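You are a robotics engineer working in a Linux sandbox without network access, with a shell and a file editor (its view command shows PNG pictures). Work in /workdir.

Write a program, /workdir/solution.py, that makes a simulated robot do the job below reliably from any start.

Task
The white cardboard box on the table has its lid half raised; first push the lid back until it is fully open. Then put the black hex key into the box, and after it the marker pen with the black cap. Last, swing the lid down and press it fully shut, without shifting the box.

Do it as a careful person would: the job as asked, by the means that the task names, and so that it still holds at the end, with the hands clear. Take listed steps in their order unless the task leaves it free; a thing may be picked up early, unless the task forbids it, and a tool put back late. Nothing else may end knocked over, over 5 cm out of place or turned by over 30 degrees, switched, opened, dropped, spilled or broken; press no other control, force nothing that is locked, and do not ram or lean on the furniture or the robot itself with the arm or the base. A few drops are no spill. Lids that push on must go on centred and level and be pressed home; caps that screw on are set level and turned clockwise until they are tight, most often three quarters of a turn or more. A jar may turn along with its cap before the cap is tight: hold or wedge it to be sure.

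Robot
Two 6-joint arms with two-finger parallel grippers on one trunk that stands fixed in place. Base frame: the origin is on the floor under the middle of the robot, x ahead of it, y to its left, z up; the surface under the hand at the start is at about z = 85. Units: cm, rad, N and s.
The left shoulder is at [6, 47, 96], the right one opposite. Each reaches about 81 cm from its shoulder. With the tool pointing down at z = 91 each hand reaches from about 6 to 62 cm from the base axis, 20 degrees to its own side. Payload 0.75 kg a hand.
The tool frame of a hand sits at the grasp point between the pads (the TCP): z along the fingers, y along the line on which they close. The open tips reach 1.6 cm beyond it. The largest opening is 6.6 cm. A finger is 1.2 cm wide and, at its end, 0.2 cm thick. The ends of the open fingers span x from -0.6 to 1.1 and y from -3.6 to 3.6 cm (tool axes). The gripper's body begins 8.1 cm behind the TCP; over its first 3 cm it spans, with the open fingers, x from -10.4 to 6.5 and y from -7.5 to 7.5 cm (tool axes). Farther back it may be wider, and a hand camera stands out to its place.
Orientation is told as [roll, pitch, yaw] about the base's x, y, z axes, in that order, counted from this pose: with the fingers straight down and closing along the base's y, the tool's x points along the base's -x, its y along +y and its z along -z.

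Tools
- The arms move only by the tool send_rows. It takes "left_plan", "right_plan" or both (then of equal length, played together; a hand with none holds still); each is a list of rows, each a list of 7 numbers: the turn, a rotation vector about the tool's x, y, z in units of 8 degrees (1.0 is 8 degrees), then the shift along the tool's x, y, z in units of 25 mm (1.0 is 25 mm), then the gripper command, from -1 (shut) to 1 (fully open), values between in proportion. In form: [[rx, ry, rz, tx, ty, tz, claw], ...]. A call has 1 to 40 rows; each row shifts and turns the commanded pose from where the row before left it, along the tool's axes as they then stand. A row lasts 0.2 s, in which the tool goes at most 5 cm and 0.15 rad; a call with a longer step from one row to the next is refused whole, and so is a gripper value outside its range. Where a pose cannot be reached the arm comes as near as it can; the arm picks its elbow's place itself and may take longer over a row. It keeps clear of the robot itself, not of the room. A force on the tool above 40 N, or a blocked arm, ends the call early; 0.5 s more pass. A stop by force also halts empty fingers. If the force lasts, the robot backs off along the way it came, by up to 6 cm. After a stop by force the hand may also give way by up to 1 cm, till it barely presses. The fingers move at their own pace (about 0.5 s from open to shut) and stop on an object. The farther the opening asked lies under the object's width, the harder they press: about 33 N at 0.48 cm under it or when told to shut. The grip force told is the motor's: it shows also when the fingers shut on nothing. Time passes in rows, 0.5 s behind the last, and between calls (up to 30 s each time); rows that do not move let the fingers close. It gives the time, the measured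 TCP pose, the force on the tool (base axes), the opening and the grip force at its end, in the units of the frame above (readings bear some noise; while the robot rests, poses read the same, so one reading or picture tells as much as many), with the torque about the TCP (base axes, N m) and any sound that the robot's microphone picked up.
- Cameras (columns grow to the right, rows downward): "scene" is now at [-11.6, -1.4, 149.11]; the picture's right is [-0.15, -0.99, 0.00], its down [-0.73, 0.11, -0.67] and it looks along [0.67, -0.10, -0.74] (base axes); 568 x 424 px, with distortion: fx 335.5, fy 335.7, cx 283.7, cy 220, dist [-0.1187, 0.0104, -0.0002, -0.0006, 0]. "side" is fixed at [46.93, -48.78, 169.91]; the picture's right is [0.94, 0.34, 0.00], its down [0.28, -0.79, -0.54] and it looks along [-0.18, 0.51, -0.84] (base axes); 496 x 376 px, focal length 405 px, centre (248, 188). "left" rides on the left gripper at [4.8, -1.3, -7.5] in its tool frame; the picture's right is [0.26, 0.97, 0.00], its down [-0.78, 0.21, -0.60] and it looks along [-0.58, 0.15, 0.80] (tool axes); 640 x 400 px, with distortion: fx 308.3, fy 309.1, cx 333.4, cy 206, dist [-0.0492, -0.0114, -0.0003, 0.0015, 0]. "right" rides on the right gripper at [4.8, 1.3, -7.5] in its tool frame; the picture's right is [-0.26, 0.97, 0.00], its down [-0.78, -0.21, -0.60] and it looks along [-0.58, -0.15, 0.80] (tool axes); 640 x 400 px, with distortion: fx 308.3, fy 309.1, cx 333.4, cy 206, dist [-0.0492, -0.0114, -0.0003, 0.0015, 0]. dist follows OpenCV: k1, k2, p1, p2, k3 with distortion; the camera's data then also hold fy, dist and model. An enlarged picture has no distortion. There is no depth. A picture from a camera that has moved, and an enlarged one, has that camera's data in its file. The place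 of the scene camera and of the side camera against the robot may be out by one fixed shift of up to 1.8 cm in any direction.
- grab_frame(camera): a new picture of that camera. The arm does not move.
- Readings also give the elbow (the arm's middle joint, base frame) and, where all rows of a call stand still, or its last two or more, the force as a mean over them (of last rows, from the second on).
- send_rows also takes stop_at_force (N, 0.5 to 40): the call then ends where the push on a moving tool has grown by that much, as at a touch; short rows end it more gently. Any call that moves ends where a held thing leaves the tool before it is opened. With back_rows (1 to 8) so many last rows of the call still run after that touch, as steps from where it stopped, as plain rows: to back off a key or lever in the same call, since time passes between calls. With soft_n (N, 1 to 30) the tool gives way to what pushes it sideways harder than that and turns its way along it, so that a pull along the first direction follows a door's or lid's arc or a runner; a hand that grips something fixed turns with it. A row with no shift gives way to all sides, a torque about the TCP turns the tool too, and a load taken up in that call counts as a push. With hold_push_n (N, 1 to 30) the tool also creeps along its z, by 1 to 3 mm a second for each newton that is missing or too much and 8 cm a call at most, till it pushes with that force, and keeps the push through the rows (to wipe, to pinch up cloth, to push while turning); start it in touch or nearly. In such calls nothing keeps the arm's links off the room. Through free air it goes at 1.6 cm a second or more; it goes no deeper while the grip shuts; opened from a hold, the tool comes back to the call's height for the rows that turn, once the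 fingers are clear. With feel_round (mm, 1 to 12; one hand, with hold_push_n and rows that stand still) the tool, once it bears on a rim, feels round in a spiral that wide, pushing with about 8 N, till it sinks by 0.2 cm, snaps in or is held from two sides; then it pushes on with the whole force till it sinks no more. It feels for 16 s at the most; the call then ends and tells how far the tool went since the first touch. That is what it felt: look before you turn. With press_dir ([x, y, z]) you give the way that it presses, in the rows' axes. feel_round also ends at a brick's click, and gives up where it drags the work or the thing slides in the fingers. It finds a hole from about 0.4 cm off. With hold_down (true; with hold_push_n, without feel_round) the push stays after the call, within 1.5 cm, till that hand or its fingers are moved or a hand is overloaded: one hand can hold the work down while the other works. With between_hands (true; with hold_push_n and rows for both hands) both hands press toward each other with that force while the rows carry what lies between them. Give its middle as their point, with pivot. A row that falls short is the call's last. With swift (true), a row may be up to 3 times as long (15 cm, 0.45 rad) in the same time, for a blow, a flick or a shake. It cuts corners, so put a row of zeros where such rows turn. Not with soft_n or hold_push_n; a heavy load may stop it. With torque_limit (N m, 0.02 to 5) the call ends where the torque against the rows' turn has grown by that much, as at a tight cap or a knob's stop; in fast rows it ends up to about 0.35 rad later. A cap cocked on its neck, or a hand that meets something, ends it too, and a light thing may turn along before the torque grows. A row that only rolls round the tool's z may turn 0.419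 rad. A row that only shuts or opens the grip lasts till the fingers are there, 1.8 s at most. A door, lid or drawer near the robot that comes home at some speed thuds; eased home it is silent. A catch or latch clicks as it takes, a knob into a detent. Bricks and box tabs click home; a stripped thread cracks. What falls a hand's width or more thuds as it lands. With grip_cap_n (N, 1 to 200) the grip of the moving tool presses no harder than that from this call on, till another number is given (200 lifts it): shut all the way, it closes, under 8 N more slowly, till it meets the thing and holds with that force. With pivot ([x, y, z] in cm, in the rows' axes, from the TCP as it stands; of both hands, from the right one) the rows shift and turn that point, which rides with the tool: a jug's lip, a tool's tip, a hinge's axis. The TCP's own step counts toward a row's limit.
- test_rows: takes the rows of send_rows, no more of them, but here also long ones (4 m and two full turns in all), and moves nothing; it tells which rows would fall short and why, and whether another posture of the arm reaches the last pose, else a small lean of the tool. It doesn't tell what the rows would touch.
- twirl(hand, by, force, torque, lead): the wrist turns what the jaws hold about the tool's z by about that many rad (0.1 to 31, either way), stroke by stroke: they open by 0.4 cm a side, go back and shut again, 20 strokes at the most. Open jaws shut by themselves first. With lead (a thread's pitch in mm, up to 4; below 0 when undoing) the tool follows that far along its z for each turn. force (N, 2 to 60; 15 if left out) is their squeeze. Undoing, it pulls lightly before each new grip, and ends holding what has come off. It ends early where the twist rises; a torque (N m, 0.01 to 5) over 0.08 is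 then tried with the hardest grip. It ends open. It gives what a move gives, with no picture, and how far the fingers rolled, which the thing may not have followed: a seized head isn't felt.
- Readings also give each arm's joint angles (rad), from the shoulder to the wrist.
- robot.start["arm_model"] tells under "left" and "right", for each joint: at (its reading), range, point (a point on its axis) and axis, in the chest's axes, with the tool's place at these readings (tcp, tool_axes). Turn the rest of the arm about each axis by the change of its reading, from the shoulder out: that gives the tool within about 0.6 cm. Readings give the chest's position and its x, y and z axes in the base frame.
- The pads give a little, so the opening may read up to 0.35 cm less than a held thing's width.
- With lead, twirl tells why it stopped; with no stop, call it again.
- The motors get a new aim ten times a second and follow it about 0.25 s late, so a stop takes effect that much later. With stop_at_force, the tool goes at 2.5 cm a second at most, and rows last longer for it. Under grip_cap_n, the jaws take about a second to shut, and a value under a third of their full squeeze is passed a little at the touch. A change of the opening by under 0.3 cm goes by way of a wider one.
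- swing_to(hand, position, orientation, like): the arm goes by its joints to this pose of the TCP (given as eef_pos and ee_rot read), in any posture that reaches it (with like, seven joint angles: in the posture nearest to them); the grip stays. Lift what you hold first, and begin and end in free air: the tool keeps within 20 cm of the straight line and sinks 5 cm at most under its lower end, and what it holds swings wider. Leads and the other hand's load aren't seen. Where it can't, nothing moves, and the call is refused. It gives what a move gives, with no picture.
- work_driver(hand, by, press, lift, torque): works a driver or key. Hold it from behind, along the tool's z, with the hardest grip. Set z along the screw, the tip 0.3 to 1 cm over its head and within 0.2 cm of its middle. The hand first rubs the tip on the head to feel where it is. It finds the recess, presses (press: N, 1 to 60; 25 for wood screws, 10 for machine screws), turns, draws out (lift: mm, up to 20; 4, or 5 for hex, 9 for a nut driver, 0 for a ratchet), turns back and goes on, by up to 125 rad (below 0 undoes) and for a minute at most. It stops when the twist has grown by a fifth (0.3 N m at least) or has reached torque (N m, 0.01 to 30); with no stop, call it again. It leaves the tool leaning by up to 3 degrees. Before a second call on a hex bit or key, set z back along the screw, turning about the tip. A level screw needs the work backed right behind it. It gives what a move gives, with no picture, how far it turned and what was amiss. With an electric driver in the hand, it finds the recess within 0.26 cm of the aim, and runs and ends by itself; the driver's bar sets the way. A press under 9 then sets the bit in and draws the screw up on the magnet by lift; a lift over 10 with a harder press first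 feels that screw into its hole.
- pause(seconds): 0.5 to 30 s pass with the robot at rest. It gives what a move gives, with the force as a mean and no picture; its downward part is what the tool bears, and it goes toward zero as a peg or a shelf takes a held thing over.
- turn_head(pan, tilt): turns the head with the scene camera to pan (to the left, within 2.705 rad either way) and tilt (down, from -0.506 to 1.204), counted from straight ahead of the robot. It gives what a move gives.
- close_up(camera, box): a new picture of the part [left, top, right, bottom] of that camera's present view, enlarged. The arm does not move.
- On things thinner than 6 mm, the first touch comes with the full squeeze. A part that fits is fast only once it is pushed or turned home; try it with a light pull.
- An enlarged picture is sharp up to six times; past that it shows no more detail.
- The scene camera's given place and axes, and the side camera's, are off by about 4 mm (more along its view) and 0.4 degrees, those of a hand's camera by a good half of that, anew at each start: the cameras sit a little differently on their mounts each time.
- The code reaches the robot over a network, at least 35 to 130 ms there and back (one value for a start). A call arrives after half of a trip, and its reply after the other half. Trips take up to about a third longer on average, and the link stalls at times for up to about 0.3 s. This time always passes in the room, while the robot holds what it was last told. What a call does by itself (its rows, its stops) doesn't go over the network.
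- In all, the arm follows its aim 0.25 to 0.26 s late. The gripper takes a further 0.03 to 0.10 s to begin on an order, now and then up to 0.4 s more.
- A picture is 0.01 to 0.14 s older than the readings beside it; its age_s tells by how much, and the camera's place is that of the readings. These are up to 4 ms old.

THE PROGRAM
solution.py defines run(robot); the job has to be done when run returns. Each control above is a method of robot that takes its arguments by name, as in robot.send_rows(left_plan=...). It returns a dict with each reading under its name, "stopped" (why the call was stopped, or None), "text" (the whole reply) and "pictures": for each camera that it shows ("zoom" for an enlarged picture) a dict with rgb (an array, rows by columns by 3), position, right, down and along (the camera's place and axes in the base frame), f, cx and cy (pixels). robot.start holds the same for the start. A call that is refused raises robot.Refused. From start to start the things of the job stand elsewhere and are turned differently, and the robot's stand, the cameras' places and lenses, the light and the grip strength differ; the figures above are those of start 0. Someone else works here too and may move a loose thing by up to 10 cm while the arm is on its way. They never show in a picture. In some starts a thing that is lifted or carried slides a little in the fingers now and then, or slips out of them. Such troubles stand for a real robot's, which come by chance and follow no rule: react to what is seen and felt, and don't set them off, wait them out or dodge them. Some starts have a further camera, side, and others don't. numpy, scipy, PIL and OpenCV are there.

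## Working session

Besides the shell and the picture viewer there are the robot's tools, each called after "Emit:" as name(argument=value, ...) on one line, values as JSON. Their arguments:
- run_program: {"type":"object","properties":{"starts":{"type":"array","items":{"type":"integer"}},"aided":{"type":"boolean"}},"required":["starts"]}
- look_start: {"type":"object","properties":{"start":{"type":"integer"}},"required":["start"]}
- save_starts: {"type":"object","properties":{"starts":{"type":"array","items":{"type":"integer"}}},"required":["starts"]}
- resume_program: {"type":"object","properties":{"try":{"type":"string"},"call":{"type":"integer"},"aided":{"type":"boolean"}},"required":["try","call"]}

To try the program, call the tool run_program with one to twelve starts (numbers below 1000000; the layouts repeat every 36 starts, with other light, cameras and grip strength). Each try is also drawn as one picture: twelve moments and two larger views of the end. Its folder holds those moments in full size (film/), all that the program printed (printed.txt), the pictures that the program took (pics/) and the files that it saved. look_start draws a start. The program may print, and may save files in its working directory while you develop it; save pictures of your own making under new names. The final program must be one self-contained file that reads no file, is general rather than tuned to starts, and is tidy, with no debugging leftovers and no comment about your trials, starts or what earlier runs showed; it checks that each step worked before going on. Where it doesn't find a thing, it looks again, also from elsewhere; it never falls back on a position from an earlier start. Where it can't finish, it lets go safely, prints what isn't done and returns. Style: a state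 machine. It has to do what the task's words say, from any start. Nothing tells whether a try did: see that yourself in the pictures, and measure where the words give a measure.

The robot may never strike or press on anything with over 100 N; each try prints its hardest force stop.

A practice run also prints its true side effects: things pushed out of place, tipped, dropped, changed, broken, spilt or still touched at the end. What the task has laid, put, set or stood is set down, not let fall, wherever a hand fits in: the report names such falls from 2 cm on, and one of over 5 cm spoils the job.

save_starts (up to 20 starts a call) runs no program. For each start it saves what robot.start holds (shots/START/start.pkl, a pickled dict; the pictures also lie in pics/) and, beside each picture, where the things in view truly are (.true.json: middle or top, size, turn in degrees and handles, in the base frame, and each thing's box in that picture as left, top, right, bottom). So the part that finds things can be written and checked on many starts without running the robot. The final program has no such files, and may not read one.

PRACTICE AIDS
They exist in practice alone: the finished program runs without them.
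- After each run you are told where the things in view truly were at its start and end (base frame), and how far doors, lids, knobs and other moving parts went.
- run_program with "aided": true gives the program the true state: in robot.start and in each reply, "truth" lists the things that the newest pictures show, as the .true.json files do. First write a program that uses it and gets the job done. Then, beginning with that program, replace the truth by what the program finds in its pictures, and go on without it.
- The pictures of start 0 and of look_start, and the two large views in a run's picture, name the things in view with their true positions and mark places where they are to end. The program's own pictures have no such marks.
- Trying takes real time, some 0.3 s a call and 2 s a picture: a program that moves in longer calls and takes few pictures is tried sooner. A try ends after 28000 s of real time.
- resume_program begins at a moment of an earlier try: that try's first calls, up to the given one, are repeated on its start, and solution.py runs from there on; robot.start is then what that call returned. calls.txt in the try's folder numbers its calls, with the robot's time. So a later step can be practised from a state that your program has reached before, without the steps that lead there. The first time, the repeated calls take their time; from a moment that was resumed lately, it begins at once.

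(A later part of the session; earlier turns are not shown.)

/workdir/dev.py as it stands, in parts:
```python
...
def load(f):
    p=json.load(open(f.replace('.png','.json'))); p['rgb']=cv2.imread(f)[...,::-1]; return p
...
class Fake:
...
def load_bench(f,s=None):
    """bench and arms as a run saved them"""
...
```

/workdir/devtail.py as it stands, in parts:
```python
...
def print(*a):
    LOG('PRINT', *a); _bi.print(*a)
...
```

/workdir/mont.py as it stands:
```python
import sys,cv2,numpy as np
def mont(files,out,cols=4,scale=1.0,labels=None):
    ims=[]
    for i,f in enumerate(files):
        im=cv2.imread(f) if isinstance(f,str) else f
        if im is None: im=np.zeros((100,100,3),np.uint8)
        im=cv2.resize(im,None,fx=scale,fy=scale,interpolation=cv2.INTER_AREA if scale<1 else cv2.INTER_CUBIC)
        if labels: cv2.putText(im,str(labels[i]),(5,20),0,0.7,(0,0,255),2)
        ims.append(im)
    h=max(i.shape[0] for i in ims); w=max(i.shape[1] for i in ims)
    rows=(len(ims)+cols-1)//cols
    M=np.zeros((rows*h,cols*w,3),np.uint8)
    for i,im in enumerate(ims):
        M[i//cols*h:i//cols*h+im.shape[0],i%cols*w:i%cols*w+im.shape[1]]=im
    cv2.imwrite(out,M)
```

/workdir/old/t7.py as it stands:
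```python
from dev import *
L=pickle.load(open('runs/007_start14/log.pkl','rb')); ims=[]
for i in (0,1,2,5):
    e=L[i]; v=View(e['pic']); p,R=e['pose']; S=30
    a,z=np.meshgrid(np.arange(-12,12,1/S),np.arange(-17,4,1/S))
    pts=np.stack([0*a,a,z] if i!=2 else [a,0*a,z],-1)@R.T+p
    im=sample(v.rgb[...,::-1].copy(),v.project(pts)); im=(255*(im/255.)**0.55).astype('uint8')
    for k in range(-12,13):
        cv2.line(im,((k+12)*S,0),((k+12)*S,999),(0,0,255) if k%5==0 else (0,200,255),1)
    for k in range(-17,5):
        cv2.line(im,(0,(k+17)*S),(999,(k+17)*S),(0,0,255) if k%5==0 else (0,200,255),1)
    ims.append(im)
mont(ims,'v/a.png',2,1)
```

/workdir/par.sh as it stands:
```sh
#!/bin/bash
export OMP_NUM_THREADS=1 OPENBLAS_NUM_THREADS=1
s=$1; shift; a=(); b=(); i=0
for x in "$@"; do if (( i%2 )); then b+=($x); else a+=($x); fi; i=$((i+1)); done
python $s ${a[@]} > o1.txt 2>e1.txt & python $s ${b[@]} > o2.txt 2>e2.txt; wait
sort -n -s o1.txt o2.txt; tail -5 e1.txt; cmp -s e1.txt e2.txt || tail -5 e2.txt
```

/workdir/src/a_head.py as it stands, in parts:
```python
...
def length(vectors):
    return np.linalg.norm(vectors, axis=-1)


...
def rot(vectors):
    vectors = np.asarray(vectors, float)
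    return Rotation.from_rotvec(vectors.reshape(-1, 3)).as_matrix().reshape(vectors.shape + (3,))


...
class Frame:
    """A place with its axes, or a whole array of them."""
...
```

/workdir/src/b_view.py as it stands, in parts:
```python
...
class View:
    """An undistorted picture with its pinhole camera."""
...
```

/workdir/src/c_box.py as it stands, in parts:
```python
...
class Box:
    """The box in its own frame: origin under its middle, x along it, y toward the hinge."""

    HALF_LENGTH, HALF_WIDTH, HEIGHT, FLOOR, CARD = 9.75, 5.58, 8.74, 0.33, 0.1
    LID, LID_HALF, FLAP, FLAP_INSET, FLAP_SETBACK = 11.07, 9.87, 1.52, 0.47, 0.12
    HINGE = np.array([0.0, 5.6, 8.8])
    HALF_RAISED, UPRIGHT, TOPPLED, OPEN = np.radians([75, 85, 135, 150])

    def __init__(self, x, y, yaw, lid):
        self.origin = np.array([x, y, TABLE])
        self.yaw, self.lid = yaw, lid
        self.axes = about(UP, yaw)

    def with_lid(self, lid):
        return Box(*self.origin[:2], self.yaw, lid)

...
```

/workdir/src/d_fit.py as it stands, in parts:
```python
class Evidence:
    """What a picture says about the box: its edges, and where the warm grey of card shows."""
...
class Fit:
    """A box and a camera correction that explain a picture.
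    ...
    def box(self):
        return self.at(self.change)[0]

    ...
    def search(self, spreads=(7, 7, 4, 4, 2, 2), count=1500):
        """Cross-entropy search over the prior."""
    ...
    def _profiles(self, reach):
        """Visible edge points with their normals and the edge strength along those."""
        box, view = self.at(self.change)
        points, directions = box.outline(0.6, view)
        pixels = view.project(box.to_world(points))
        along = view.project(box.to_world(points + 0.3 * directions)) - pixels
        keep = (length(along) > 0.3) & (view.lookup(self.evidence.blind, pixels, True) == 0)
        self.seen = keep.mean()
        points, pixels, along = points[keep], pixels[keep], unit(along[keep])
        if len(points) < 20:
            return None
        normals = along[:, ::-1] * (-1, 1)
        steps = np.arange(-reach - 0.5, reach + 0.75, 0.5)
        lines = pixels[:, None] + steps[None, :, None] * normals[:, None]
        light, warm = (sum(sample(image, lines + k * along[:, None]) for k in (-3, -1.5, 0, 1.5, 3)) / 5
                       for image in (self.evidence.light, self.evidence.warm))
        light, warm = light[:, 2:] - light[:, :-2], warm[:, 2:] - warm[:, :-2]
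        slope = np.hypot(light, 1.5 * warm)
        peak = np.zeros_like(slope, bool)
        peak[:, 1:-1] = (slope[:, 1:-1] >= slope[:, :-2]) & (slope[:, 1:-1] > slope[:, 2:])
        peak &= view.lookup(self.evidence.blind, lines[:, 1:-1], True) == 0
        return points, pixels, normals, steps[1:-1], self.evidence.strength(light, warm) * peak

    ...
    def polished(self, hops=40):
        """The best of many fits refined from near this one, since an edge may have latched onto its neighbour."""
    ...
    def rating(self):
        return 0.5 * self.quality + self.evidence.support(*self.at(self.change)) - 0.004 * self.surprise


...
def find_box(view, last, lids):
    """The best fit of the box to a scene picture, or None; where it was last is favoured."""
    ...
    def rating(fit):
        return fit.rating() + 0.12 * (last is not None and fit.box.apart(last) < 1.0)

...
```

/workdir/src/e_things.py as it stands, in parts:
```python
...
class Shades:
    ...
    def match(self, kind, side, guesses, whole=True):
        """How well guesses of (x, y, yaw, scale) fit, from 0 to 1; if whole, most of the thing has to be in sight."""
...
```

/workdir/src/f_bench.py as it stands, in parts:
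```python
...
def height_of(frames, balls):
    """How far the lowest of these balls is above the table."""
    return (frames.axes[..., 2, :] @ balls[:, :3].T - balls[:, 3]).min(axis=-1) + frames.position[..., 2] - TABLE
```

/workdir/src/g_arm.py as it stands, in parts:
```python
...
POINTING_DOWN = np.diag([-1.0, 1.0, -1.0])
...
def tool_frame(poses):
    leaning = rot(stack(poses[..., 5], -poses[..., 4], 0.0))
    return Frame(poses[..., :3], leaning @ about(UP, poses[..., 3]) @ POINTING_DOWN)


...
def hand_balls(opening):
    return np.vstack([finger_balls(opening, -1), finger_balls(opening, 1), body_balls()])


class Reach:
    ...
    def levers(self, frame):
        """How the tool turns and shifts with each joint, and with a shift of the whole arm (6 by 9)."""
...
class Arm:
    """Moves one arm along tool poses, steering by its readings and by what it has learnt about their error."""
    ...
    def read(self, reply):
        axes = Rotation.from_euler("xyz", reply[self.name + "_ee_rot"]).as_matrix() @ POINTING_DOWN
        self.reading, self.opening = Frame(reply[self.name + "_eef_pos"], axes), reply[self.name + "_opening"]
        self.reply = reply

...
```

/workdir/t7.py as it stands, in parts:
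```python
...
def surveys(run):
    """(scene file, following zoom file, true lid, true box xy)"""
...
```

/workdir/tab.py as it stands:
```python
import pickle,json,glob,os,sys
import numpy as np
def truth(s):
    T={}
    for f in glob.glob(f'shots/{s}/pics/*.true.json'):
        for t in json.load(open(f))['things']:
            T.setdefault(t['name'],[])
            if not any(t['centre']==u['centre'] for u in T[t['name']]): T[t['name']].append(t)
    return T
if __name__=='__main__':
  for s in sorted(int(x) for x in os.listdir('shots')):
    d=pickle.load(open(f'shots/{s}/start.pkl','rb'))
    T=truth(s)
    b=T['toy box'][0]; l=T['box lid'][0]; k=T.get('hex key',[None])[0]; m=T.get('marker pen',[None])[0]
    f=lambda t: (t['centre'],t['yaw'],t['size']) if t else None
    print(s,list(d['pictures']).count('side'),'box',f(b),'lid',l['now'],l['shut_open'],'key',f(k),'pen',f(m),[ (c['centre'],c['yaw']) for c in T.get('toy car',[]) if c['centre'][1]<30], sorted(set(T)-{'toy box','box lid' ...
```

```bash
cd /workdir && cat > t13.py <<'E'
# compare models of the arm's error
from dev import *
import re
def fr(p,r): return Frame(p,Rotation.from_euler('xyz',r).as_matrix()@POINTING_DOWN)
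D=[]
for f in sorted(glob.glob('v/cal_01*.pkl')):
    run=f[6:-4]; s=int(run.split('start')[1]); cal=pickle.load(open(f,'rb')); rb=Fake(s%36)
    L=[l for l in open(f'runs/{run}/moves.txt') if re.match(r'\d',l)]
    for h in ('left','right'):
        c=[(fr(p,r),ch,cov) for _,hh,p,r,ch,cov in cal if hh==h]
        T=[]
        for i,l in enumerate(L):
            if 'hold_push' in l and l.split()[3]==h and not (i+2<len(L) and 'hold_push' in L[i+2]):
                p,r=[np.array(eval(re.search(x+r'=(\[.*?\])',l).group(1))) for x in (' p',' r')]; o=float(re.search(r' o=(\S+)',l).group(1))
                if p[2]<89 and (not T or length(T[-1][0].position-p)>2): T.append((fr(p,r),o))
        if c: D.append((run,h,Arm(rb,h),c,T))
def prior(arm,js,pos,tcp,home):
    P=np.diag(np.r_[js,[1.2,1.2,.05],[tcp]*3]**2)
    if pos:
        side=np.sign(arm.mount[1]); pose=np.array([home[0],side*home[1],home[2],0,0,0.]); J=arm.reach.levers(tool_frame(pose))[3:]; J=np.c_[J[:,:6],np.zeros((3,6))]
        K=P@J.T@np.linalg.inv(J@P@J.T+pos**2*np.eye(3)); P=P-K@J@P
    return P
def lev(arm,f): return np.c_[arm.reach.levers(f),np.r_[np.eye(3),np.zeros((3,3))]]
def test(name,js,pos,tcp,home=(35,15,100),infl=9,sc=(.006,.15),show=False,fixz=.05):
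    R=[];LL=0;n=0
    for run,h,arm,c,T in D:
        P=prior(arm,js,pos,tcp,home); P[8,8]=fixz**2; x=np.zeros(12)
        for f,ch,cov in c:
            J=lev(arm,f); S=J@P@J.T+infl*cov+np.diag([sc[0]]*3+[sc[1]]*3)**2; e=ch-J@x; LL+=-.5*(e@np.linalg.solve(S,e)+np.linalg.slogdet(S)[1]); n+=1
            K=P@J.T@np.linalg.inv(S); x=x+K@e; P=P-K@J@P
        r=[]
        for f,o in T:
            e=lev(arm,f)@x; r.append(height_of(Frame(f.position+e[3:],rot(e[:3])@f.axes),hand_balls(o)))
        R+=r
        if show and r: print('   ',run,h,np.array(r))
    print(f'{name:28s} LL {LL/n:.2f} touch mean {np.mean(R):.2f} sd {np.std(R):.2f} n {len(R)}')
if __name__=='__main__':
    j0=np.array([0.02,0.02,0.025,0.035,0.035,0.035]); one=np.ones(6)
    test('M0',j0,0,1e-4,fixz=.5,show=True)
    for k in (.02,.035,.06):
        for pos in (.2,.4): test(f'M1 {k} {pos}',k*one,pos,1e-4)
    for home in ((27,11,115),(40,15,90),(40,40,100),(35,30,95)): test(f'M1 {home}',.035*one,.3,1e-4,home)
    for k in (.002,.005,.01): test(f'M2 {k}',k*one,0,.03,fixz=.3,show=k==.005)
    for infl in (1,4,16): test(f'M2 infl {infl}',.005*one,0,.03,infl=infl,fixz=.3)
    for sc in ((.003,.1),(.006,.1),(.003,.2),(.01,.2)): test(f'M2 sc {sc}',.005*one,0,.03,sc=sc,fixz=.3)
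    R=[height_of(f,hand_balls(o)) for *_,T in D for f,o in T]; print('raw',np.mean(R),np.std(R))
E
python t13.py
```

```text
    012_start0 left [0.17]
    012_start0 right [0.47 0.41 0.44 0.39]
    012_start2 left [0.42]
    012_start2 right [0.34 0.39 0.19 0.39]
    014_start16 right [-0.   -0.01]
    014_start25 left [0.62]
    015_start11 left [0.89 0.73 0.76 0.64]
    015_start11 right [0.16 0.19 0.16 0.6 ]
    015_start12 left [0.62]
    015_start12 right [0.4  0.39 0.38 0.85 0.3  0.31]
    015_start7 left [-0.19 -0.18 -0.07]
    015_start7 right [1.43 0.96 1.26 0.81 1.05]
M0                           LL 13.26 touch mean 0.46 sd 0.37 n 36
M1 0.02 0.2                  LL 13.40 touch mean 0.29 sd 0.31 n 36
M1 0.02 0.4                  LL 13.51 touch mean 0.37 sd 0.31 n 36
M1 0.035 0.2                 LL 13.66 touch mean 0.28 sd 0.33 n 36
M1 0.035 0.4                 LL 13.68 touch mean 0.37 sd 0.34 n 36
M1 0.06 0.2                  LL 13.50 touch mean 0.28 sd 0.34 n 36
M1 0.06 0.4                  LL 13.50 touch mean 0.37 sd 0.36 n 36
M1 (27, 11, 115)             LL 13.69 touch mean 0.32 sd 0.33 n 36
M1 (40, 15, 90)              LL 13.68 touch mean 0.33 sd 0.32 n 36
M1 (40, 40, 100)             LL 13.67 touch mean 0.37 sd 0.35 n 36
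M1 (35, 30, 95)              LL 13.67 touch mean 0.38 sd 0.35 n 36
M2 0.002                     LL 12.10 touch mean 0.35 sd 0.32 n 36
    012_start0 left [0.06]
    012_start0 right [-0.06 -0.15 -0.02 -0.17]
    012_start2 left [0.35]
    012_start2 right [0.31 0.54 0.07 0.62]
    014_start16 right [-0.3  -0.13]
    014_start25 left [0.5]
    015_start11 left [0.66 0.57 0.59 0.59]
    015_start11 right [0.37 0.46 0.37 0.81]
    015_start12 left [0.59]
    015_start12 right [0.36 0.15 0.24 0.63 0.17 0.36]
    015_start7 left [0.23 0.21 0.31]
    015_start7 right [1.24 0.77 0.84 0.68 0.82]
M2 0.005                     LL 12.48 touch mean 0.38 sd 0.33 n 36
M2 0.01                      LL 12.88 touch mean 0.41 sd 0.35 n 36
M2 infl 1                    LL 12.28 touch mean 0.42 sd 0.40 n 36
M2 infl 4                    LL 12.64 touch mean 0.40 sd 0.37 n 36
M2 infl 16                   LL 12.18 touch mean 0.36 sd 0.31 n 36
M2 sc (0.003, 0.1)           LL 12.02 touch mean 0.39 sd 0.34 n 36
M2 sc (0.006, 0.1)           LL 12.42 touch mean 0.39 sd 0.34 n 36
M2 sc (0.003, 0.2)           LL 12.38 touch mean 0.37 sd 0.32 n 36
M2 sc (0.01, 0.2)            LL 12.31 touch mean 0.36 sd 0.33 n 36
raw 0.07239425708869618 0.22180149988088535
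```

```bash
cd /workdir && cat > t14.py <<'E'
from t13 import *
def test(name,js=.035,lever=1.,pos=.25,cam=.25,zsd=.15,bias=.3,infl=9,sc=(.006,.15),home=(35,15,100),show=False):
    R=[];LL=0;n=0
    for run,h,arm,c,T in D:
        def J(f,camera):
            L=arm.reach.levers(f); L[3:,:6]*=lever
            return np.c_[L,np.r_[np.zeros((3,3)),f.axes*camera]]
        P=np.diag(np.r_[js*np.ones(6),[1.2,1.2,zsd],[cam]*3]**2)
        if pos and lever:
            side=np.sign(arm.mount[1]); K=J(tool_frame(np.array([home[0],side*home[1],home[2],0,0,0.])),0)[3:]; K[:,6:]=0
            P=P-P@K.T@np.linalg.inv(K@P@K.T+pos**2*np.eye(3))@K@P
        x=np.zeros(12)
        for f,ch,cov in c:
            A=J(f,1); S=A@P@A.T+infl*cov+np.diag([sc[0]]*3+[sc[1]]*3)**2; e=ch-A@x-(0,0,0,0,0,bias); LL+=-.5*(e@np.linalg.solve(S,e)+np.linalg.slogdet(S)[1]); n+=1
            K=P@A.T@np.linalg.inv(S); x=x+K@e; P=P-K@A@P
        r=[]
        for f,o in T:
            e=J(f,0)@x; r.append(height_of(Frame(f.position+e[3:],rot(e[:3])@f.axes),hand_balls(o)))
        R+=r
        if show and r: print('   ',run,h,np.array(r),x[9:])
    print(f'{name:28s} LL {LL/n:.2f} touch mean {np.mean(R):.2f} sd {np.std(R):.2f} n {len(R)}')
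test('base')
for k,vs in dict(js=(.02,.05,np.array([.01,.02,.02,.04,.04,.04]),np.array([.005,.01,.01,.04,.04,.04]),np.array([.02,.04,.04,.04,.04,.04])),lever=(0,.3,.6),pos=(0,.1,.4),cam=(.01,.15,.4),zsd=(.01,.3),bias=(0,.15,.45),infl=(1,4,16),sc=((.003,.15),(.006,.08),(.003,.08),(.009,.15))).items():
    for v in vs: test(f'{k} {v}',**{k:v})
test('x',lever=0,cam=.01,zsd=.01,show=True)
E
python t14.py
```

```text
base                         LL 13.67 touch mean 0.12 sd 0.32 n 36
js 0.02                      LL 13.43 touch mean 0.12 sd 0.30 n 36
js 0.05                      LL 13.59 touch mean 0.11 sd 0.32 n 36
js [0.01 0.02 0.02 0.04 0.04 0.04] LL 13.63 touch mean 0.11 sd 0.30 n 36
js [0.01 0.01 0.01 0.04 0.04 0.04] LL 13.49 touch mean 0.11 sd 0.26 n 36
js [0.02 0.04 0.04 0.04 0.04 0.04] LL 13.66 touch mean 0.11 sd 0.32 n 36
lever 0                      LL 13.07 touch mean 0.08 sd 0.21 n 36
lever 0.3                    LL 13.54 touch mean 0.12 sd 0.22 n 36
lever 0.6                    LL 13.68 touch mean 0.12 sd 0.25 n 36
pos 0                        LL 12.92 touch mean 0.19 sd 0.37 n 36
pos 0.1                      LL 13.69 touch mean 0.09 sd 0.29 n 36
pos 0.4                      LL 13.61 touch mean 0.14 sd 0.33 n 36
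cam 0.01                     LL 13.82 touch mean 0.12 sd 0.35 n 36
cam 0.15                     LL 13.79 touch mean 0.12 sd 0.34 n 36
cam 0.4                      LL 13.47 touch mean 0.11 sd 0.30 n 36
zsd 0.01                     LL 13.68 touch mean 0.11 sd 0.31 n 36
zsd 0.3                      LL 13.63 touch mean 0.13 sd 0.34 n 36
bias 0                       LL 13.58 touch mean 0.27 sd 0.31 n 36
bias 0.15                    LL 13.65 touch mean 0.19 sd 0.31 n 36
bias 0.45                    LL 13.65 touch mean 0.04 sd 0.32 n 36
infl 1                       LL 13.94 touch mean 0.13 sd 0.36 n 36
infl 4                       LL 13.99 touch mean 0.12 sd 0.33 n 36
infl 16                      LL 13.24 touch mean 0.11 sd 0.31 n 36
sc (0.003, 0.15)             LL 13.97 touch mean 0.11 sd 0.32 n 36
sc (0.006, 0.08)             LL 13.98 touch mean 0.12 sd 0.32 n 36
sc (0.003, 0.08)             LL 14.34 touch mean 0.13 sd 0.31 n 36
sc (0.009, 0.15)             LL 13.30 touch mean 0.12 sd 0.32 n 36
    012_start0 left [-0.03] [-0.  0.  0.]
    012_start0 right [-0.12 -0.21 -0.07 -0.23] [-0.  0.  0.]
    012_start2 left [0.18] [-0.  0.  0.]
    012_start2 right [ 0.14  0.39 -0.07  0.48] [-0. -0.  0.]
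    014_start16 right [-0.11  0.16] [ 0.   -0.    0.01]
    014_start25 left [-0.01] [ 0. -0. -0.]
    015_start11 left [-0.22 -0.28 -0.28 -0.18] [ 0.  0. -0.]
    015_start11 right [-0.02  0.02 -0.05  0.36] [ 0.  0. -0.]
    015_start12 left [0.17] [-0.  0. -0.]
    015_start12 right [ 0.18 -0.04  0.05  0.43  0.01  0.2 ] [ 0. -0.  0.]
    015_start7 left [0.35 0.32 0.42] [ 0. -0.  0.]
    015_start7 right [ 0.42 -0.05  0.13 -0.    0.04] [ 0.  0. -0.]
x                            LL 12.46 touch mean 0.07 sd 0.22 n 36
```

```bash
cd /workdir && python - <<'E'
p='/workdir/src/c_box.py'; s=open(p).read()
s=s.replace("""9.75, 5.58, 8.74, 0.33, 0.1
    LID, LID_HALF, FLAP, FLAP_INSET, FLAP_SETBACK = 11.07, 9.87, 1.52, 0.47, 0.12
    HINGE = np.array([0.0, 5.6, 8.8])""","""9.65, 5.52, 8.64, 0.33, 0.1
    LID, LID_HALF, FLAP, FLAP_INSET, FLAP_SETBACK = 10.96, 9.76, 1.5, 0.47, 0.12
    HINGE = np.array([0.0, 5.54, 8.7])""")
open(p,'w').write(s)
p='/workdir/src/d_fit.py'; s=open(p).read()
s=s.replace("self.seen = keep.mean()","self.seen = keep.sum() / max(len(keep), 1)")
open(p,'w').write(s)
E
./par.sh t8.py 012_start0 012_start2 014_start16 014_start25 015_start12 015_start11 015_start7 015_start6 014_start7 014_start12 > v/o.txt 2>&1
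cat > t15.py <<'E'
from t13 import *
def test(name,js=.03,lever=.6,pos=.2,zsd=.15,bias=0,infl=4,sc=(.004,.1),home=(35,15,100),diff=False,show=False):
    R=[];LL=0;n=0;Z=[]
    for run,h,arm,c,T in D:
        side=np.sign(arm.mount[1]); hf=tool_frame(np.array([home[0],side*home[1],home[2],0,0,0.]))
        def J(f):
            L=arm.reach.levers(f)
            if diff: L[3:,:6]-=arm.reach.levers(hf)[3:,:6]
            L[3:,:6]*=lever
            return L
        P=np.diag(np.r_[js*np.ones(6),[1.2,1.2,zsd]]**2)
        if pos and lever and not diff:
            K=J(hf)[3:]; K[:,6:]=0
            P=P-P@K.T@np.linalg.inv(K@P@K.T+pos**2*np.eye(3))@K@P
        x=np.zeros(9)
        for f,ch,cov in c:
            A=J(f); S=A@P@A.T+infl*cov+np.diag([sc[0]]*3+[sc[1]]*3)**2; e=ch-A@x-(0,0,0,0,0,bias); LL+=-.5*(e@np.linalg.solve(S,e)+np.linalg.slogdet(S)[1]); n+=1
            K=P@A.T@np.linalg.inv(S); x=x+K@e; P=P-K@A@P; Z.append(ch[5])
        r=[]
        for f,o in T:
            e=J(f)@x; r.append(height_of(Frame(f.position+e[3:],rot(e[:3])@f.axes),hand_balls(o)))
        R+=r
        if show and r: print('   ',run,h,np.array(r),x[9:])
    print(f'{name:28s} LL {LL/n:.2f} touch mean {np.mean(R):.2f} sd {np.std(R):.2f} n {len(R)} camz {np.mean(Z):.2f} {np.std(Z):.2f}')
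test('base')
for k,vs in dict(js=(.02,.04),lever=(0,.3,1),pos=(0,.1),zsd=(.01,.3),infl=(1,2,9),sc=((.003,.05),(.002,.1),(.006,.15))).items():
    for v in vs: test(f'{k} {v}',**{k:v})
for l in (.3,.5,1): test(f'diff {l}',diff=True,lever=l,zsd=.2)
E
python t15.py
```

```text
base                         LL 14.20 touch mean 0.09 sd 0.31 n 36 camz -0.14 0.40
js 0.02                      LL 13.97 touch mean 0.09 sd 0.30 n 36 camz -0.14 0.40
js 0.04                      LL 14.18 touch mean 0.09 sd 0.31 n 36 camz -0.14 0.40
lever 0                      LL 12.96 touch mean 0.07 sd 0.30 n 36 camz -0.14 0.40
lever 0.3                    LL 13.90 touch mean 0.09 sd 0.30 n 36 camz -0.14 0.40
lever 1                      LL 14.21 touch mean 0.09 sd 0.36 n 36 camz -0.14 0.40
pos 0                        LL 13.73 touch mean 0.10 sd 0.30 n 36 camz -0.14 0.40
pos 0.1                      LL 14.07 touch mean 0.08 sd 0.31 n 36 camz -0.14 0.40
zsd 0.01                     LL 14.14 touch mean 0.09 sd 0.30 n 36 camz -0.14 0.40
zsd 0.3                      LL 14.18 touch mean 0.09 sd 0.32 n 36 camz -0.14 0.40
infl 1                       LL 13.35 touch mean 0.08 sd 0.32 n 36 camz -0.14 0.40
infl 2                       LL 13.95 touch mean 0.08 sd 0.32 n 36 camz -0.14 0.40
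infl 9                       LL 14.01 touch mean 0.10 sd 0.30 n 36 camz -0.14 0.40
sc (0.003, 0.05)             LL 13.91 touch mean 0.10 sd 0.31 n 36 camz -0.14 0.40
sc (0.002, 0.1)              LL 14.22 touch mean 0.10 sd 0.31 n 36 camz -0.14 0.40
sc (0.006, 0.15)             LL 13.94 touch mean 0.08 sd 0.31 n 36 camz -0.14 0.40
diff 0.3                     LL 13.58 touch mean 0.08 sd 0.29 n 36 camz -0.14 0.40
diff 0.5                     LL 13.78 touch mean 0.09 sd 0.27 n 36 camz -0.14 0.40
diff 1                       LL 13.91 touch mean 0.09 sd 0.28 n 36 camz -0.14 0.40
```

```bash
cd /workdir && cat > t16.py <<'E'
from t7 import *
for run in sys.argv[1:]:
    run='runs/'+run; b,_=load_bench(sorted(glob.glob(run+'/bench_*.pkl'))[0]); seen=Counter(); last=b.box
    for f,z,lid in surveys(run):
        if z is None: continue
        seen[lid]+=1
        if seen[lid]>2: continue
        v=View(load(f)); rough=find_box(v,last.with_lid(np.radians(lid)),[np.radians(lid)]).box; zv=View(load(z)); out=[]
        ev=Evidence(zv,rough); t=time.time()
        for l in (lid,5,40,75,106,150):
            fit=Fit(ev,rough.with_lid(np.radians(l)),[0.6,0.6,0.03,0.06,0.006,0.006,0.006,0,0,0.7]).search((4,2),400).polished(20)
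            out.append(f'{np.degrees(fit.box.lid):5.1f} q{fit.quality:.2f} r{fit.rating():.2f}')
        print(run[5:],f[-13:-10],lid,f'rough {np.degrees(rough.lid):.0f}',' | '.join(out),flush=True)
E
./par.sh t16.py 015_start6 015_start7 015_start12 014_start16 014_start25 012_start2 2>&1 | sed 's/_start/ /' | cut -c1-170
```

```text
012 2 011 74.9 rough 75  75.3 q0.82 r1.68 |   0.1 q0.77 r1.43 |  42.6 q0.54 r1.01 |  75.3 q0.81 r1.67 | 105.4 q0.53 r1.07 | 149.1 q0.53 r1.09
012 2 070 150.0 rough 149 149.5 q0.78 r1.65 |   0.5 q0.78 r1.36 |  42.7 q0.53 r0.94 |  72.3 q0.62 r1.18 | 103.0 q0.56 r1.10 | 149.4 q0.79 r1.66
012 2 146 150.0 rough 149 149.6 q0.79 r1.67 |  -0.6 q0.77 r1.35 |  47.6 q0.55 r0.97 |  73.1 q0.63 r1.20 | 109.1 q0.56 r1.10 | 149.8 q0.78 r1.66
012 2 494 5.2 rough 4   2.8 q0.79 r1.35 |   2.8 q0.79 r1.35 |  45.1 q0.49 r0.79 |  72.2 q0.50 r0.89 | 103.5 q0.48 r0.77 | 154.7 q0.48 r0.75
012 2 527 -0.0 rough 0  -5.1 q0.74 r1.28 |  -0.9 q0.75 r1.35 |  41.7 q0.52 r0.88 |  71.8 q0.56 r0.99 | 107.2 q0.52 r0.89 | 149.7 q0.50 r0.88
014 25 007 74.9 rough 75  74.7 q0.86 r1.72 |  -0.6 q0.83 r1.34 |  45.0 q0.62 r1.03 |  74.8 q0.86 r1.72 | 106.1 q0.71 r1.21 | 153.6 q0.75 r1.27
014 25 080 150.0 rough 148 149.4 q0.85 r1.71 |  -1.3 q0.81 r1.36 |  44.2 q0.59 r1.04 |  64.1 q0.67 r1.14 | 115.1 q0.70 r1.33 | 149.5 q0.85 r1.70
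014 25 116 150.0 rough 148 149.4 q0.84 r1.69 |  -1.3 q0.81 r1.35 |  43.0 q0.59 r1.03 |  74.7 q0.61 r1.07 | 115.0 q0.69 r1.33 | 149.5 q0.83 r1.69
014 25 441 5.3 rough 5   3.8 q0.84 r1.42 |   3.8 q0.84 r1.42 |  41.4 q0.54 r0.84 |  74.7 q0.54 r0.90 | 107.0 q0.60 r0.91 | 152.7 q0.62 r0.95
014 25 467 -0.0 rough 2   1.0 q0.84 r1.43 |   0.9 q0.84 r1.43 |  36.0 q0.62 r1.01 |  75.2 q0.61 r0.99 | 104.8 q0.56 r0.92 | 148.0 q0.51 r0.76
014 16 011 74.9 rough 75  74.9 q0.84 r1.76 |   0.1 q0.73 r1.27 |  38.0 q0.56 r0.93 |  75.0 q0.84 r1.76 | 100.4 q0.55 r1.00 | 150.2 q0.45 r0.73
014 16 085 150.0 rough 151 151.3 q0.81 r1.72 |  -0.6 q0.72 r1.29 |  36.8 q0.46 r0.77 |  72.3 q0.51 r0.90 | 113.2 q0.59 r1.10 | 151.3 q0.81 r1.72
014 16 131 150.0 rough 152 151.2 q0.83 r1.74 |  -0.5 q0.72 r1.31 |  39.5 q0.42 r0.76 |  72.3 q0.52 r0.91 | 113.1 q0.60 r1.12 | 151.2 q0.83 r1.74
014 16 337 5.2 rough 8   6.1 q0.83 r1.53 |   6.2 q0.82 r1.53 |  38.3 q0.57 r0.99 |  66.6 q0.52 r0.92 | 113.1 q0.51 r0.85 | 148.9 q0.26 r0.34
014 16 369 -0.0 rough 2   0.9 q0.82 r1.52 |   0.9 q0.82 r1.51 |  35.5 q0.59 r1.05 |  71.5 q0.56 r1.03 | 113.0 q0.61 r1.12 | 148.6 q0.48 r0.83
015 6 009 74.9 rough 74  74.8 q0.86 r2.05 |  -2.1 q0.86 r1.54 |  43.7 q0.74 r1.40 |  74.8 q0.86 r2.04 | 107.2 q0.65 r1.37 | 149.9 q0.71 r1.45
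015 6 041 74.9 rough 73  74.7 q0.85 r1.94 |  -0.9 q0.84 r1.38 |  43.7 q0.75 r1.30 |  74.8 q0.85 r1.94 | 105.0 q0.64 r1.24 | 153.5 q0.71 r1.33
015 6 097 150.0 rough 152 151.3 q0.82 r1.75 |  -1.7 q0.82 r1.33 |  44.3 q0.73 r1.31 |  75.2 q0.63 r1.21 | 109.0 q0.76 r1.70 | 150.9 q0.82 r1.77
015 6 140 150.0 rough 152 151.0 q0.82 r1.76 |  -1.7 q0.82 r1.34 |  44.7 q0.73 r1.34 |  74.8 q0.63 r1.22 | 108.4 q0.75 r1.73 | 151.5 q0.82 r1.76
015 12 009 74.9 rough 75  73.2 q0.82 r1.64 |   6.2 q0.62 r1.04 |  33.3 q0.75 r1.43 |  73.2 q0.82 r1.64 | 105.6 q0.58 r0.99 | 143.9 q0.45 r0.66
015 12 091 74.9 rough 75  73.4 q0.84 r1.65 |  10.5 q0.62 r1.02 |  33.7 q0.74 r1.43 |  73.5 q0.84 r1.65 | 105.7 q0.58 r1.00 | 144.6 q0.47 r0.72
015 12 157 150.0 rough 150 150.7 q0.80 r1.69 |  -1.0 q0.72 r1.24 |  36.5 q0.52 r0.75 |  71.2 q0.43 r0.66 | 103.2 q0.54 r0.92 | 150.7 q0.80 r1.69
015 12 215 150.0 rough 151 150.7 q0.79 r1.71 |  -1.0 q0.74 r1.29 |  40.0 q0.50 r0.79 |  75.8 q0.43 r0.70 | 102.9 q0.55 r0.96 | 151.0 q0.79 r1.71
015 12 478 5.3 rough 5   6.1 q0.79 r1.48 |   5.5 q0.76 r1.44 |  36.7 q0.63 r1.11 |  74.7 q0.53 r0.96 | 105.4 q0.61 r1.16 | 143.8 q0.50 r0.86
015 12 506 -0.0 rough -0   0.8 q0.72 r1.33 |  -0.1 q0.69 r1.34 |  40.2 q0.57 r1.05 |  77.6 q0.51 r0.94 | 102.0 q0.59 r1.10 | 144.5 q0.55 r1.01
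015 7 009 74.9 rough 75  74.9 q0.85 r1.64 |   0.2 q0.76 r1.24 |  31.5 q0.64 r0.98 |  75.0 q0.84 r1.64 | 103.1 q0.57 r0.96 | 150.6 q0.55 r0.92
015 7 069 150.0 rough 151 150.6 q0.81 r1.57 |  -0.0 q0.84 r1.36 |  38.7 q0.56 r1.00 |  75.3 q0.51 r0.89 | 102.9 q0.61 r1.06 | 150.7 q0.81 r1.57
015 7 109 150.0 rough 151 150.5 q0.81 r1.56 |   0.3 q0.84 r1.33 |  31.6 q0.58 r0.94 |  76.2 q0.55 r0.88 |  97.3 q0.66 r1.09 | 150.5 q0.81 r1.56
015 7 421 89.0 rough 89  88.9 q0.82 r1.67 |   0.5 q0.80 r1.30 |  38.5 q0.60 r0.97 |  80.8 q0.68 r1.26 |  96.9 q0.69 r1.33 | 149.9 q0.53 r0.87
015 7 827 5.4 rough 8   5.9 q0.79 r1.22 |   5.9 q0.80 r1.22 |  26.8 q0.61 r0.85 |  76.0 q0.45 r0.59 |  98.8 q0.53 r0.72 | 148.8 q0.36 r0.39
015 7 857 -0.0 rough 2   0.8 q0.77 r1.15 |   0.9 q0.78 r1.15 |  39.0 q0.54 r0.81 |  77.3 q0.52 r0.76 |  99.4 q0.59 r0.89 | 144.2 q0.41 r0.55
```

```bash
cd /workdir && cat t5.py; cat par.sh; ls runs/013_start*/bench* runs/015_start11/bench* | tr '\n' ' '; grep -E "plan_route" runs/01[245]*/log.txt | awk '{for(i=1;i<=NF;i++) if($i=="cost" && $(i+1)>3) print}' | cut -c1-150; cat probe.py
```

```text
from dev import *
from t3 import setup,tthing
def get(s):
    f=sorted(glob.glob(f'runs/013_start{s}/bench_*.pkl')+glob.glob(f'runs/01[12]_start{s}/bench_*.pkl'))
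    if not f: return setup(s)
    b,arms=load_bench(f[0])
    if KEY not in b.things:
        k=tthing(KEY,truth(s)); o=b.box.origin-true_box(s).origin
        b=Bench(b.view,b.box,{**b.things,KEY:Thing(KEY,*(k.frame.position+o)[:2],k.yaw,1)})
    return b,arms
def legs(c): return ''.join(a.name[0] + ('' if l == Box.OPEN else "'") for a, l in c.legs)
def why(b,c,th):
    g=c.grip; kind=th.kind; arm,lid=c.legs[0]
    fr=tool_frame(c.put); pk=tool_frame(c.pick)
    gp=b.room(*arm.reach.filled(pk,hand_balls(approach_opening(kind))),lid,kind).min()
    out=f'{kind.name[0]}:{legs(c)} c{c.cost:.1f} g'+','.join(f'{x:.1f}' for x in c.grip)+f' gap{gp:.1f}'
    if len(c.legs)==1:
        fall=(tool_frame(c.put[0])@grip_frame(th,g).inverse()).to_world(th.core)[:,2].mean()-85-Box.FLOOR-kind.radius
        gap=b.room(*arm.reach.filled(fr,hand_balls(release_opening(kind))),Box.OPEN,kind).min()
        out+=f' FALL{fall:.1f} gap{gap:.1f} r{arm.reach.slack(fr).min():.1f}'
    else: out+=f'->{c.spot.frame.position[0]:.0f},{c.spot.frame.position[1]:.0f}'
    return out+' | '
if __name__=='__main__':
  for s in map(int,sys.argv[1:]):
    b,arms=get(s); d=np.radians; t0=time.time()
    r=Fake(s); j=Job(r); j.arms=arms; j.bench=b; line=f'{s}: '
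    for k in range(12):
        if len(j.stowed)==2: break
        st=j.next_action()
        if st is State.OPEN: b.box=b.box.with_lid(Box.OPEN); line+='OPEN | '; continue
        c=j.carry; kind=j.kind
        if c is None: line+='FAIL | '; j.stowed.append(kind); b.note(kind,None); continue
        line+=why(b,c,b.things[kind]); b.note(kind,c.spot)
        if len(c.legs)==1: j.stowed.append(kind); b.note(kind,None)
        else: j.tries[kind]+=1; j.hints[kind]=c.numbers[-5:]
    print(line+f'{time.time()-t0:.0f}s',flush=True)
#!/bin/bash
export OMP_NUM_THREADS=1 OPENBLAS_NUM_THREADS=1
s=$1; shift; a=(); b=(); i=0
for x in "$@"; do if (( i%2 )); then b+=($x); else a+=($x); fi; i=$((i+1)); done
python $s ${a[@]} > o1.txt 2>e1.txt & python $s ${b[@]} > o2.txt 2>e2.txt; wait
sort -n -s o1.txt o2.txt; tail -5 e1.txt; cmp -s e1.txt e2.txt || tail -5 e2.txt
runs/013_start11/bench_011.pkl runs/013_start12/bench_011.pkl runs/013_start20/bench_012.pkl runs/013_start25/bench_009.pkl runs/013_start29/bench_012.pkl runs/013_start3/bench_011.pkl runs/013_start34/bench_012.pkl runs/013_start4/bench_011.pkl runs/013_start5/bench_012.pkl runs/013_start6/bench_013.pkl runs/013_start7/bench_011.pkl runs/013_start8/bench_012.pkl runs/015_start11/bench_011.pkl runs/015_start11/bench_075.pkl runs/015_start11/bench_126.pkl runs/015_start11/bench_178.pkl runs/015_start11/bench_224.pkl runs/015_start11/bench_291.pkl runs/015_start11/bench_344.pkl runs/015_start11/bench_388.pkl runs/015_start11/bench_440.pkl runs/015_start11/bench_490.pkl runs/015_start11/bench_538.pkl runs/015_start11/bench_592.pkl runs/015_start11/bench_643.pkl runs/015_start11/bench_679.pkl runs/015_start11/bench_736.pkl runs/015_start11/bench_770.pkl runs/015_start11/bench_826.pkl runs/015_start11/bench_885.pkl runs/014_start25/log.txt:[363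   539s]   plan_route left cost 8.92 to [59.52 28.7  97.09 -1.82 -0.01 -0.86] (0.2s)
runs/015_start11/log.txt:[206   359s]   plan_route left cost 21.06 to [ 28.    47.   115.99   0.     0.     0.  ] (0.4s)
runs/015_start11/log.txt:[206   359s]   plan_route left cost 21.44 to [ 28.    47.   115.99   0.     0.     0.  ] (0.4s)
runs/015_start11/log.txt:[206   359s]   plan_route left cost 22.06 to [ 28.    47.   115.99   0.     0.     0.  ] (0.4s)
runs/015_start11/log.txt:[258   450s]   plan_route left cost 22.24 to [ 50.03  12.8  102.09  -0.56   0.32  -0.38] (0.3s)
runs/015_start11/log.txt:[258   450s]   plan_route left cost 23.06 to [ 50.03  12.8  102.09  -0.56   0.32  -0.38] (0.3s)
runs/015_start11/log.txt:[258   450s]   plan_route left cost 22.93 to [ 50.03  12.8  102.09  -0.56   0.32  -0.38] (0.3s)
runs/015_start11/log.txt:[258   450s]   plan_route left cost 22.66 to [ 28.    47.   115.99   0.     0.     0.  ] (0.4s)
runs/015_start11/log.txt:[258   450s]   plan_route left cost 23.58 to [ 28.    47.   115.99   0.     0.     0.  ] (0.4s)
runs/015_start11/log.txt:[258   450s]   plan_route left cost 23.40 to [ 28.    47.   115.99   0.     0.     0.  ] (0.4s)
runs/015_start12/log.txt:[348   607s]   plan_route left cost 10.94 to [53.15 11.67 99.95 -1.62  0.08 -0.49] (0.3s)
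runs/015_start12/log.txt:[348   607s]   plan_route left cost 9.69 to [53.15 11.67 99.95 -1.62  0.08 -0.49] (0.2s)
runs/015_start7/log.txt:[168   321s]   plan_route right cost 78.29 to [ -2.83 -42.97  96.17   3.94   0.4    0.29] (0.4s)
runs/015_start7/log.txt:[168   321s]   plan_route right cost 73.53 to [ -2.83 -42.97  96.17   3.94   0.4    0.29] (0.4s)
runs/015_start7/log.txt:[168   321s]   plan_route right cost 73.47 to [ -2.83 -42.97  96.17   3.94   0.4    0.29] (0.4s)
runs/015_start7/log.txt:[174   321s]   plan_route right cost 63.79 to [ -0.63 -40.82  96.64   3.92   0.38  -0.15] (0.4s)
runs/015_start7/log.txt:[174   321s]   plan_route right cost 66.18 to [ -0.63 -40.82  96.64   3.92   0.38  -0.15] (0.4s)
runs/015_start7/log.txt:[174   321s]   plan_route right cost 63.79 to [ -0.63 -40.82  96.64   3.92   0.38  -0.15] (0.4s)
runs/015_start7/log.txt:[705  1219s]   plan_route left cost 9.21 to [42.92 13.25 99.24 -2.93 -0.3  -0.15] (0.3s)
def run(robot):
    j = Job(_Robot(robot)); j.start(); j.next_action = lambda: _dump(j, ''); j.survey()
```

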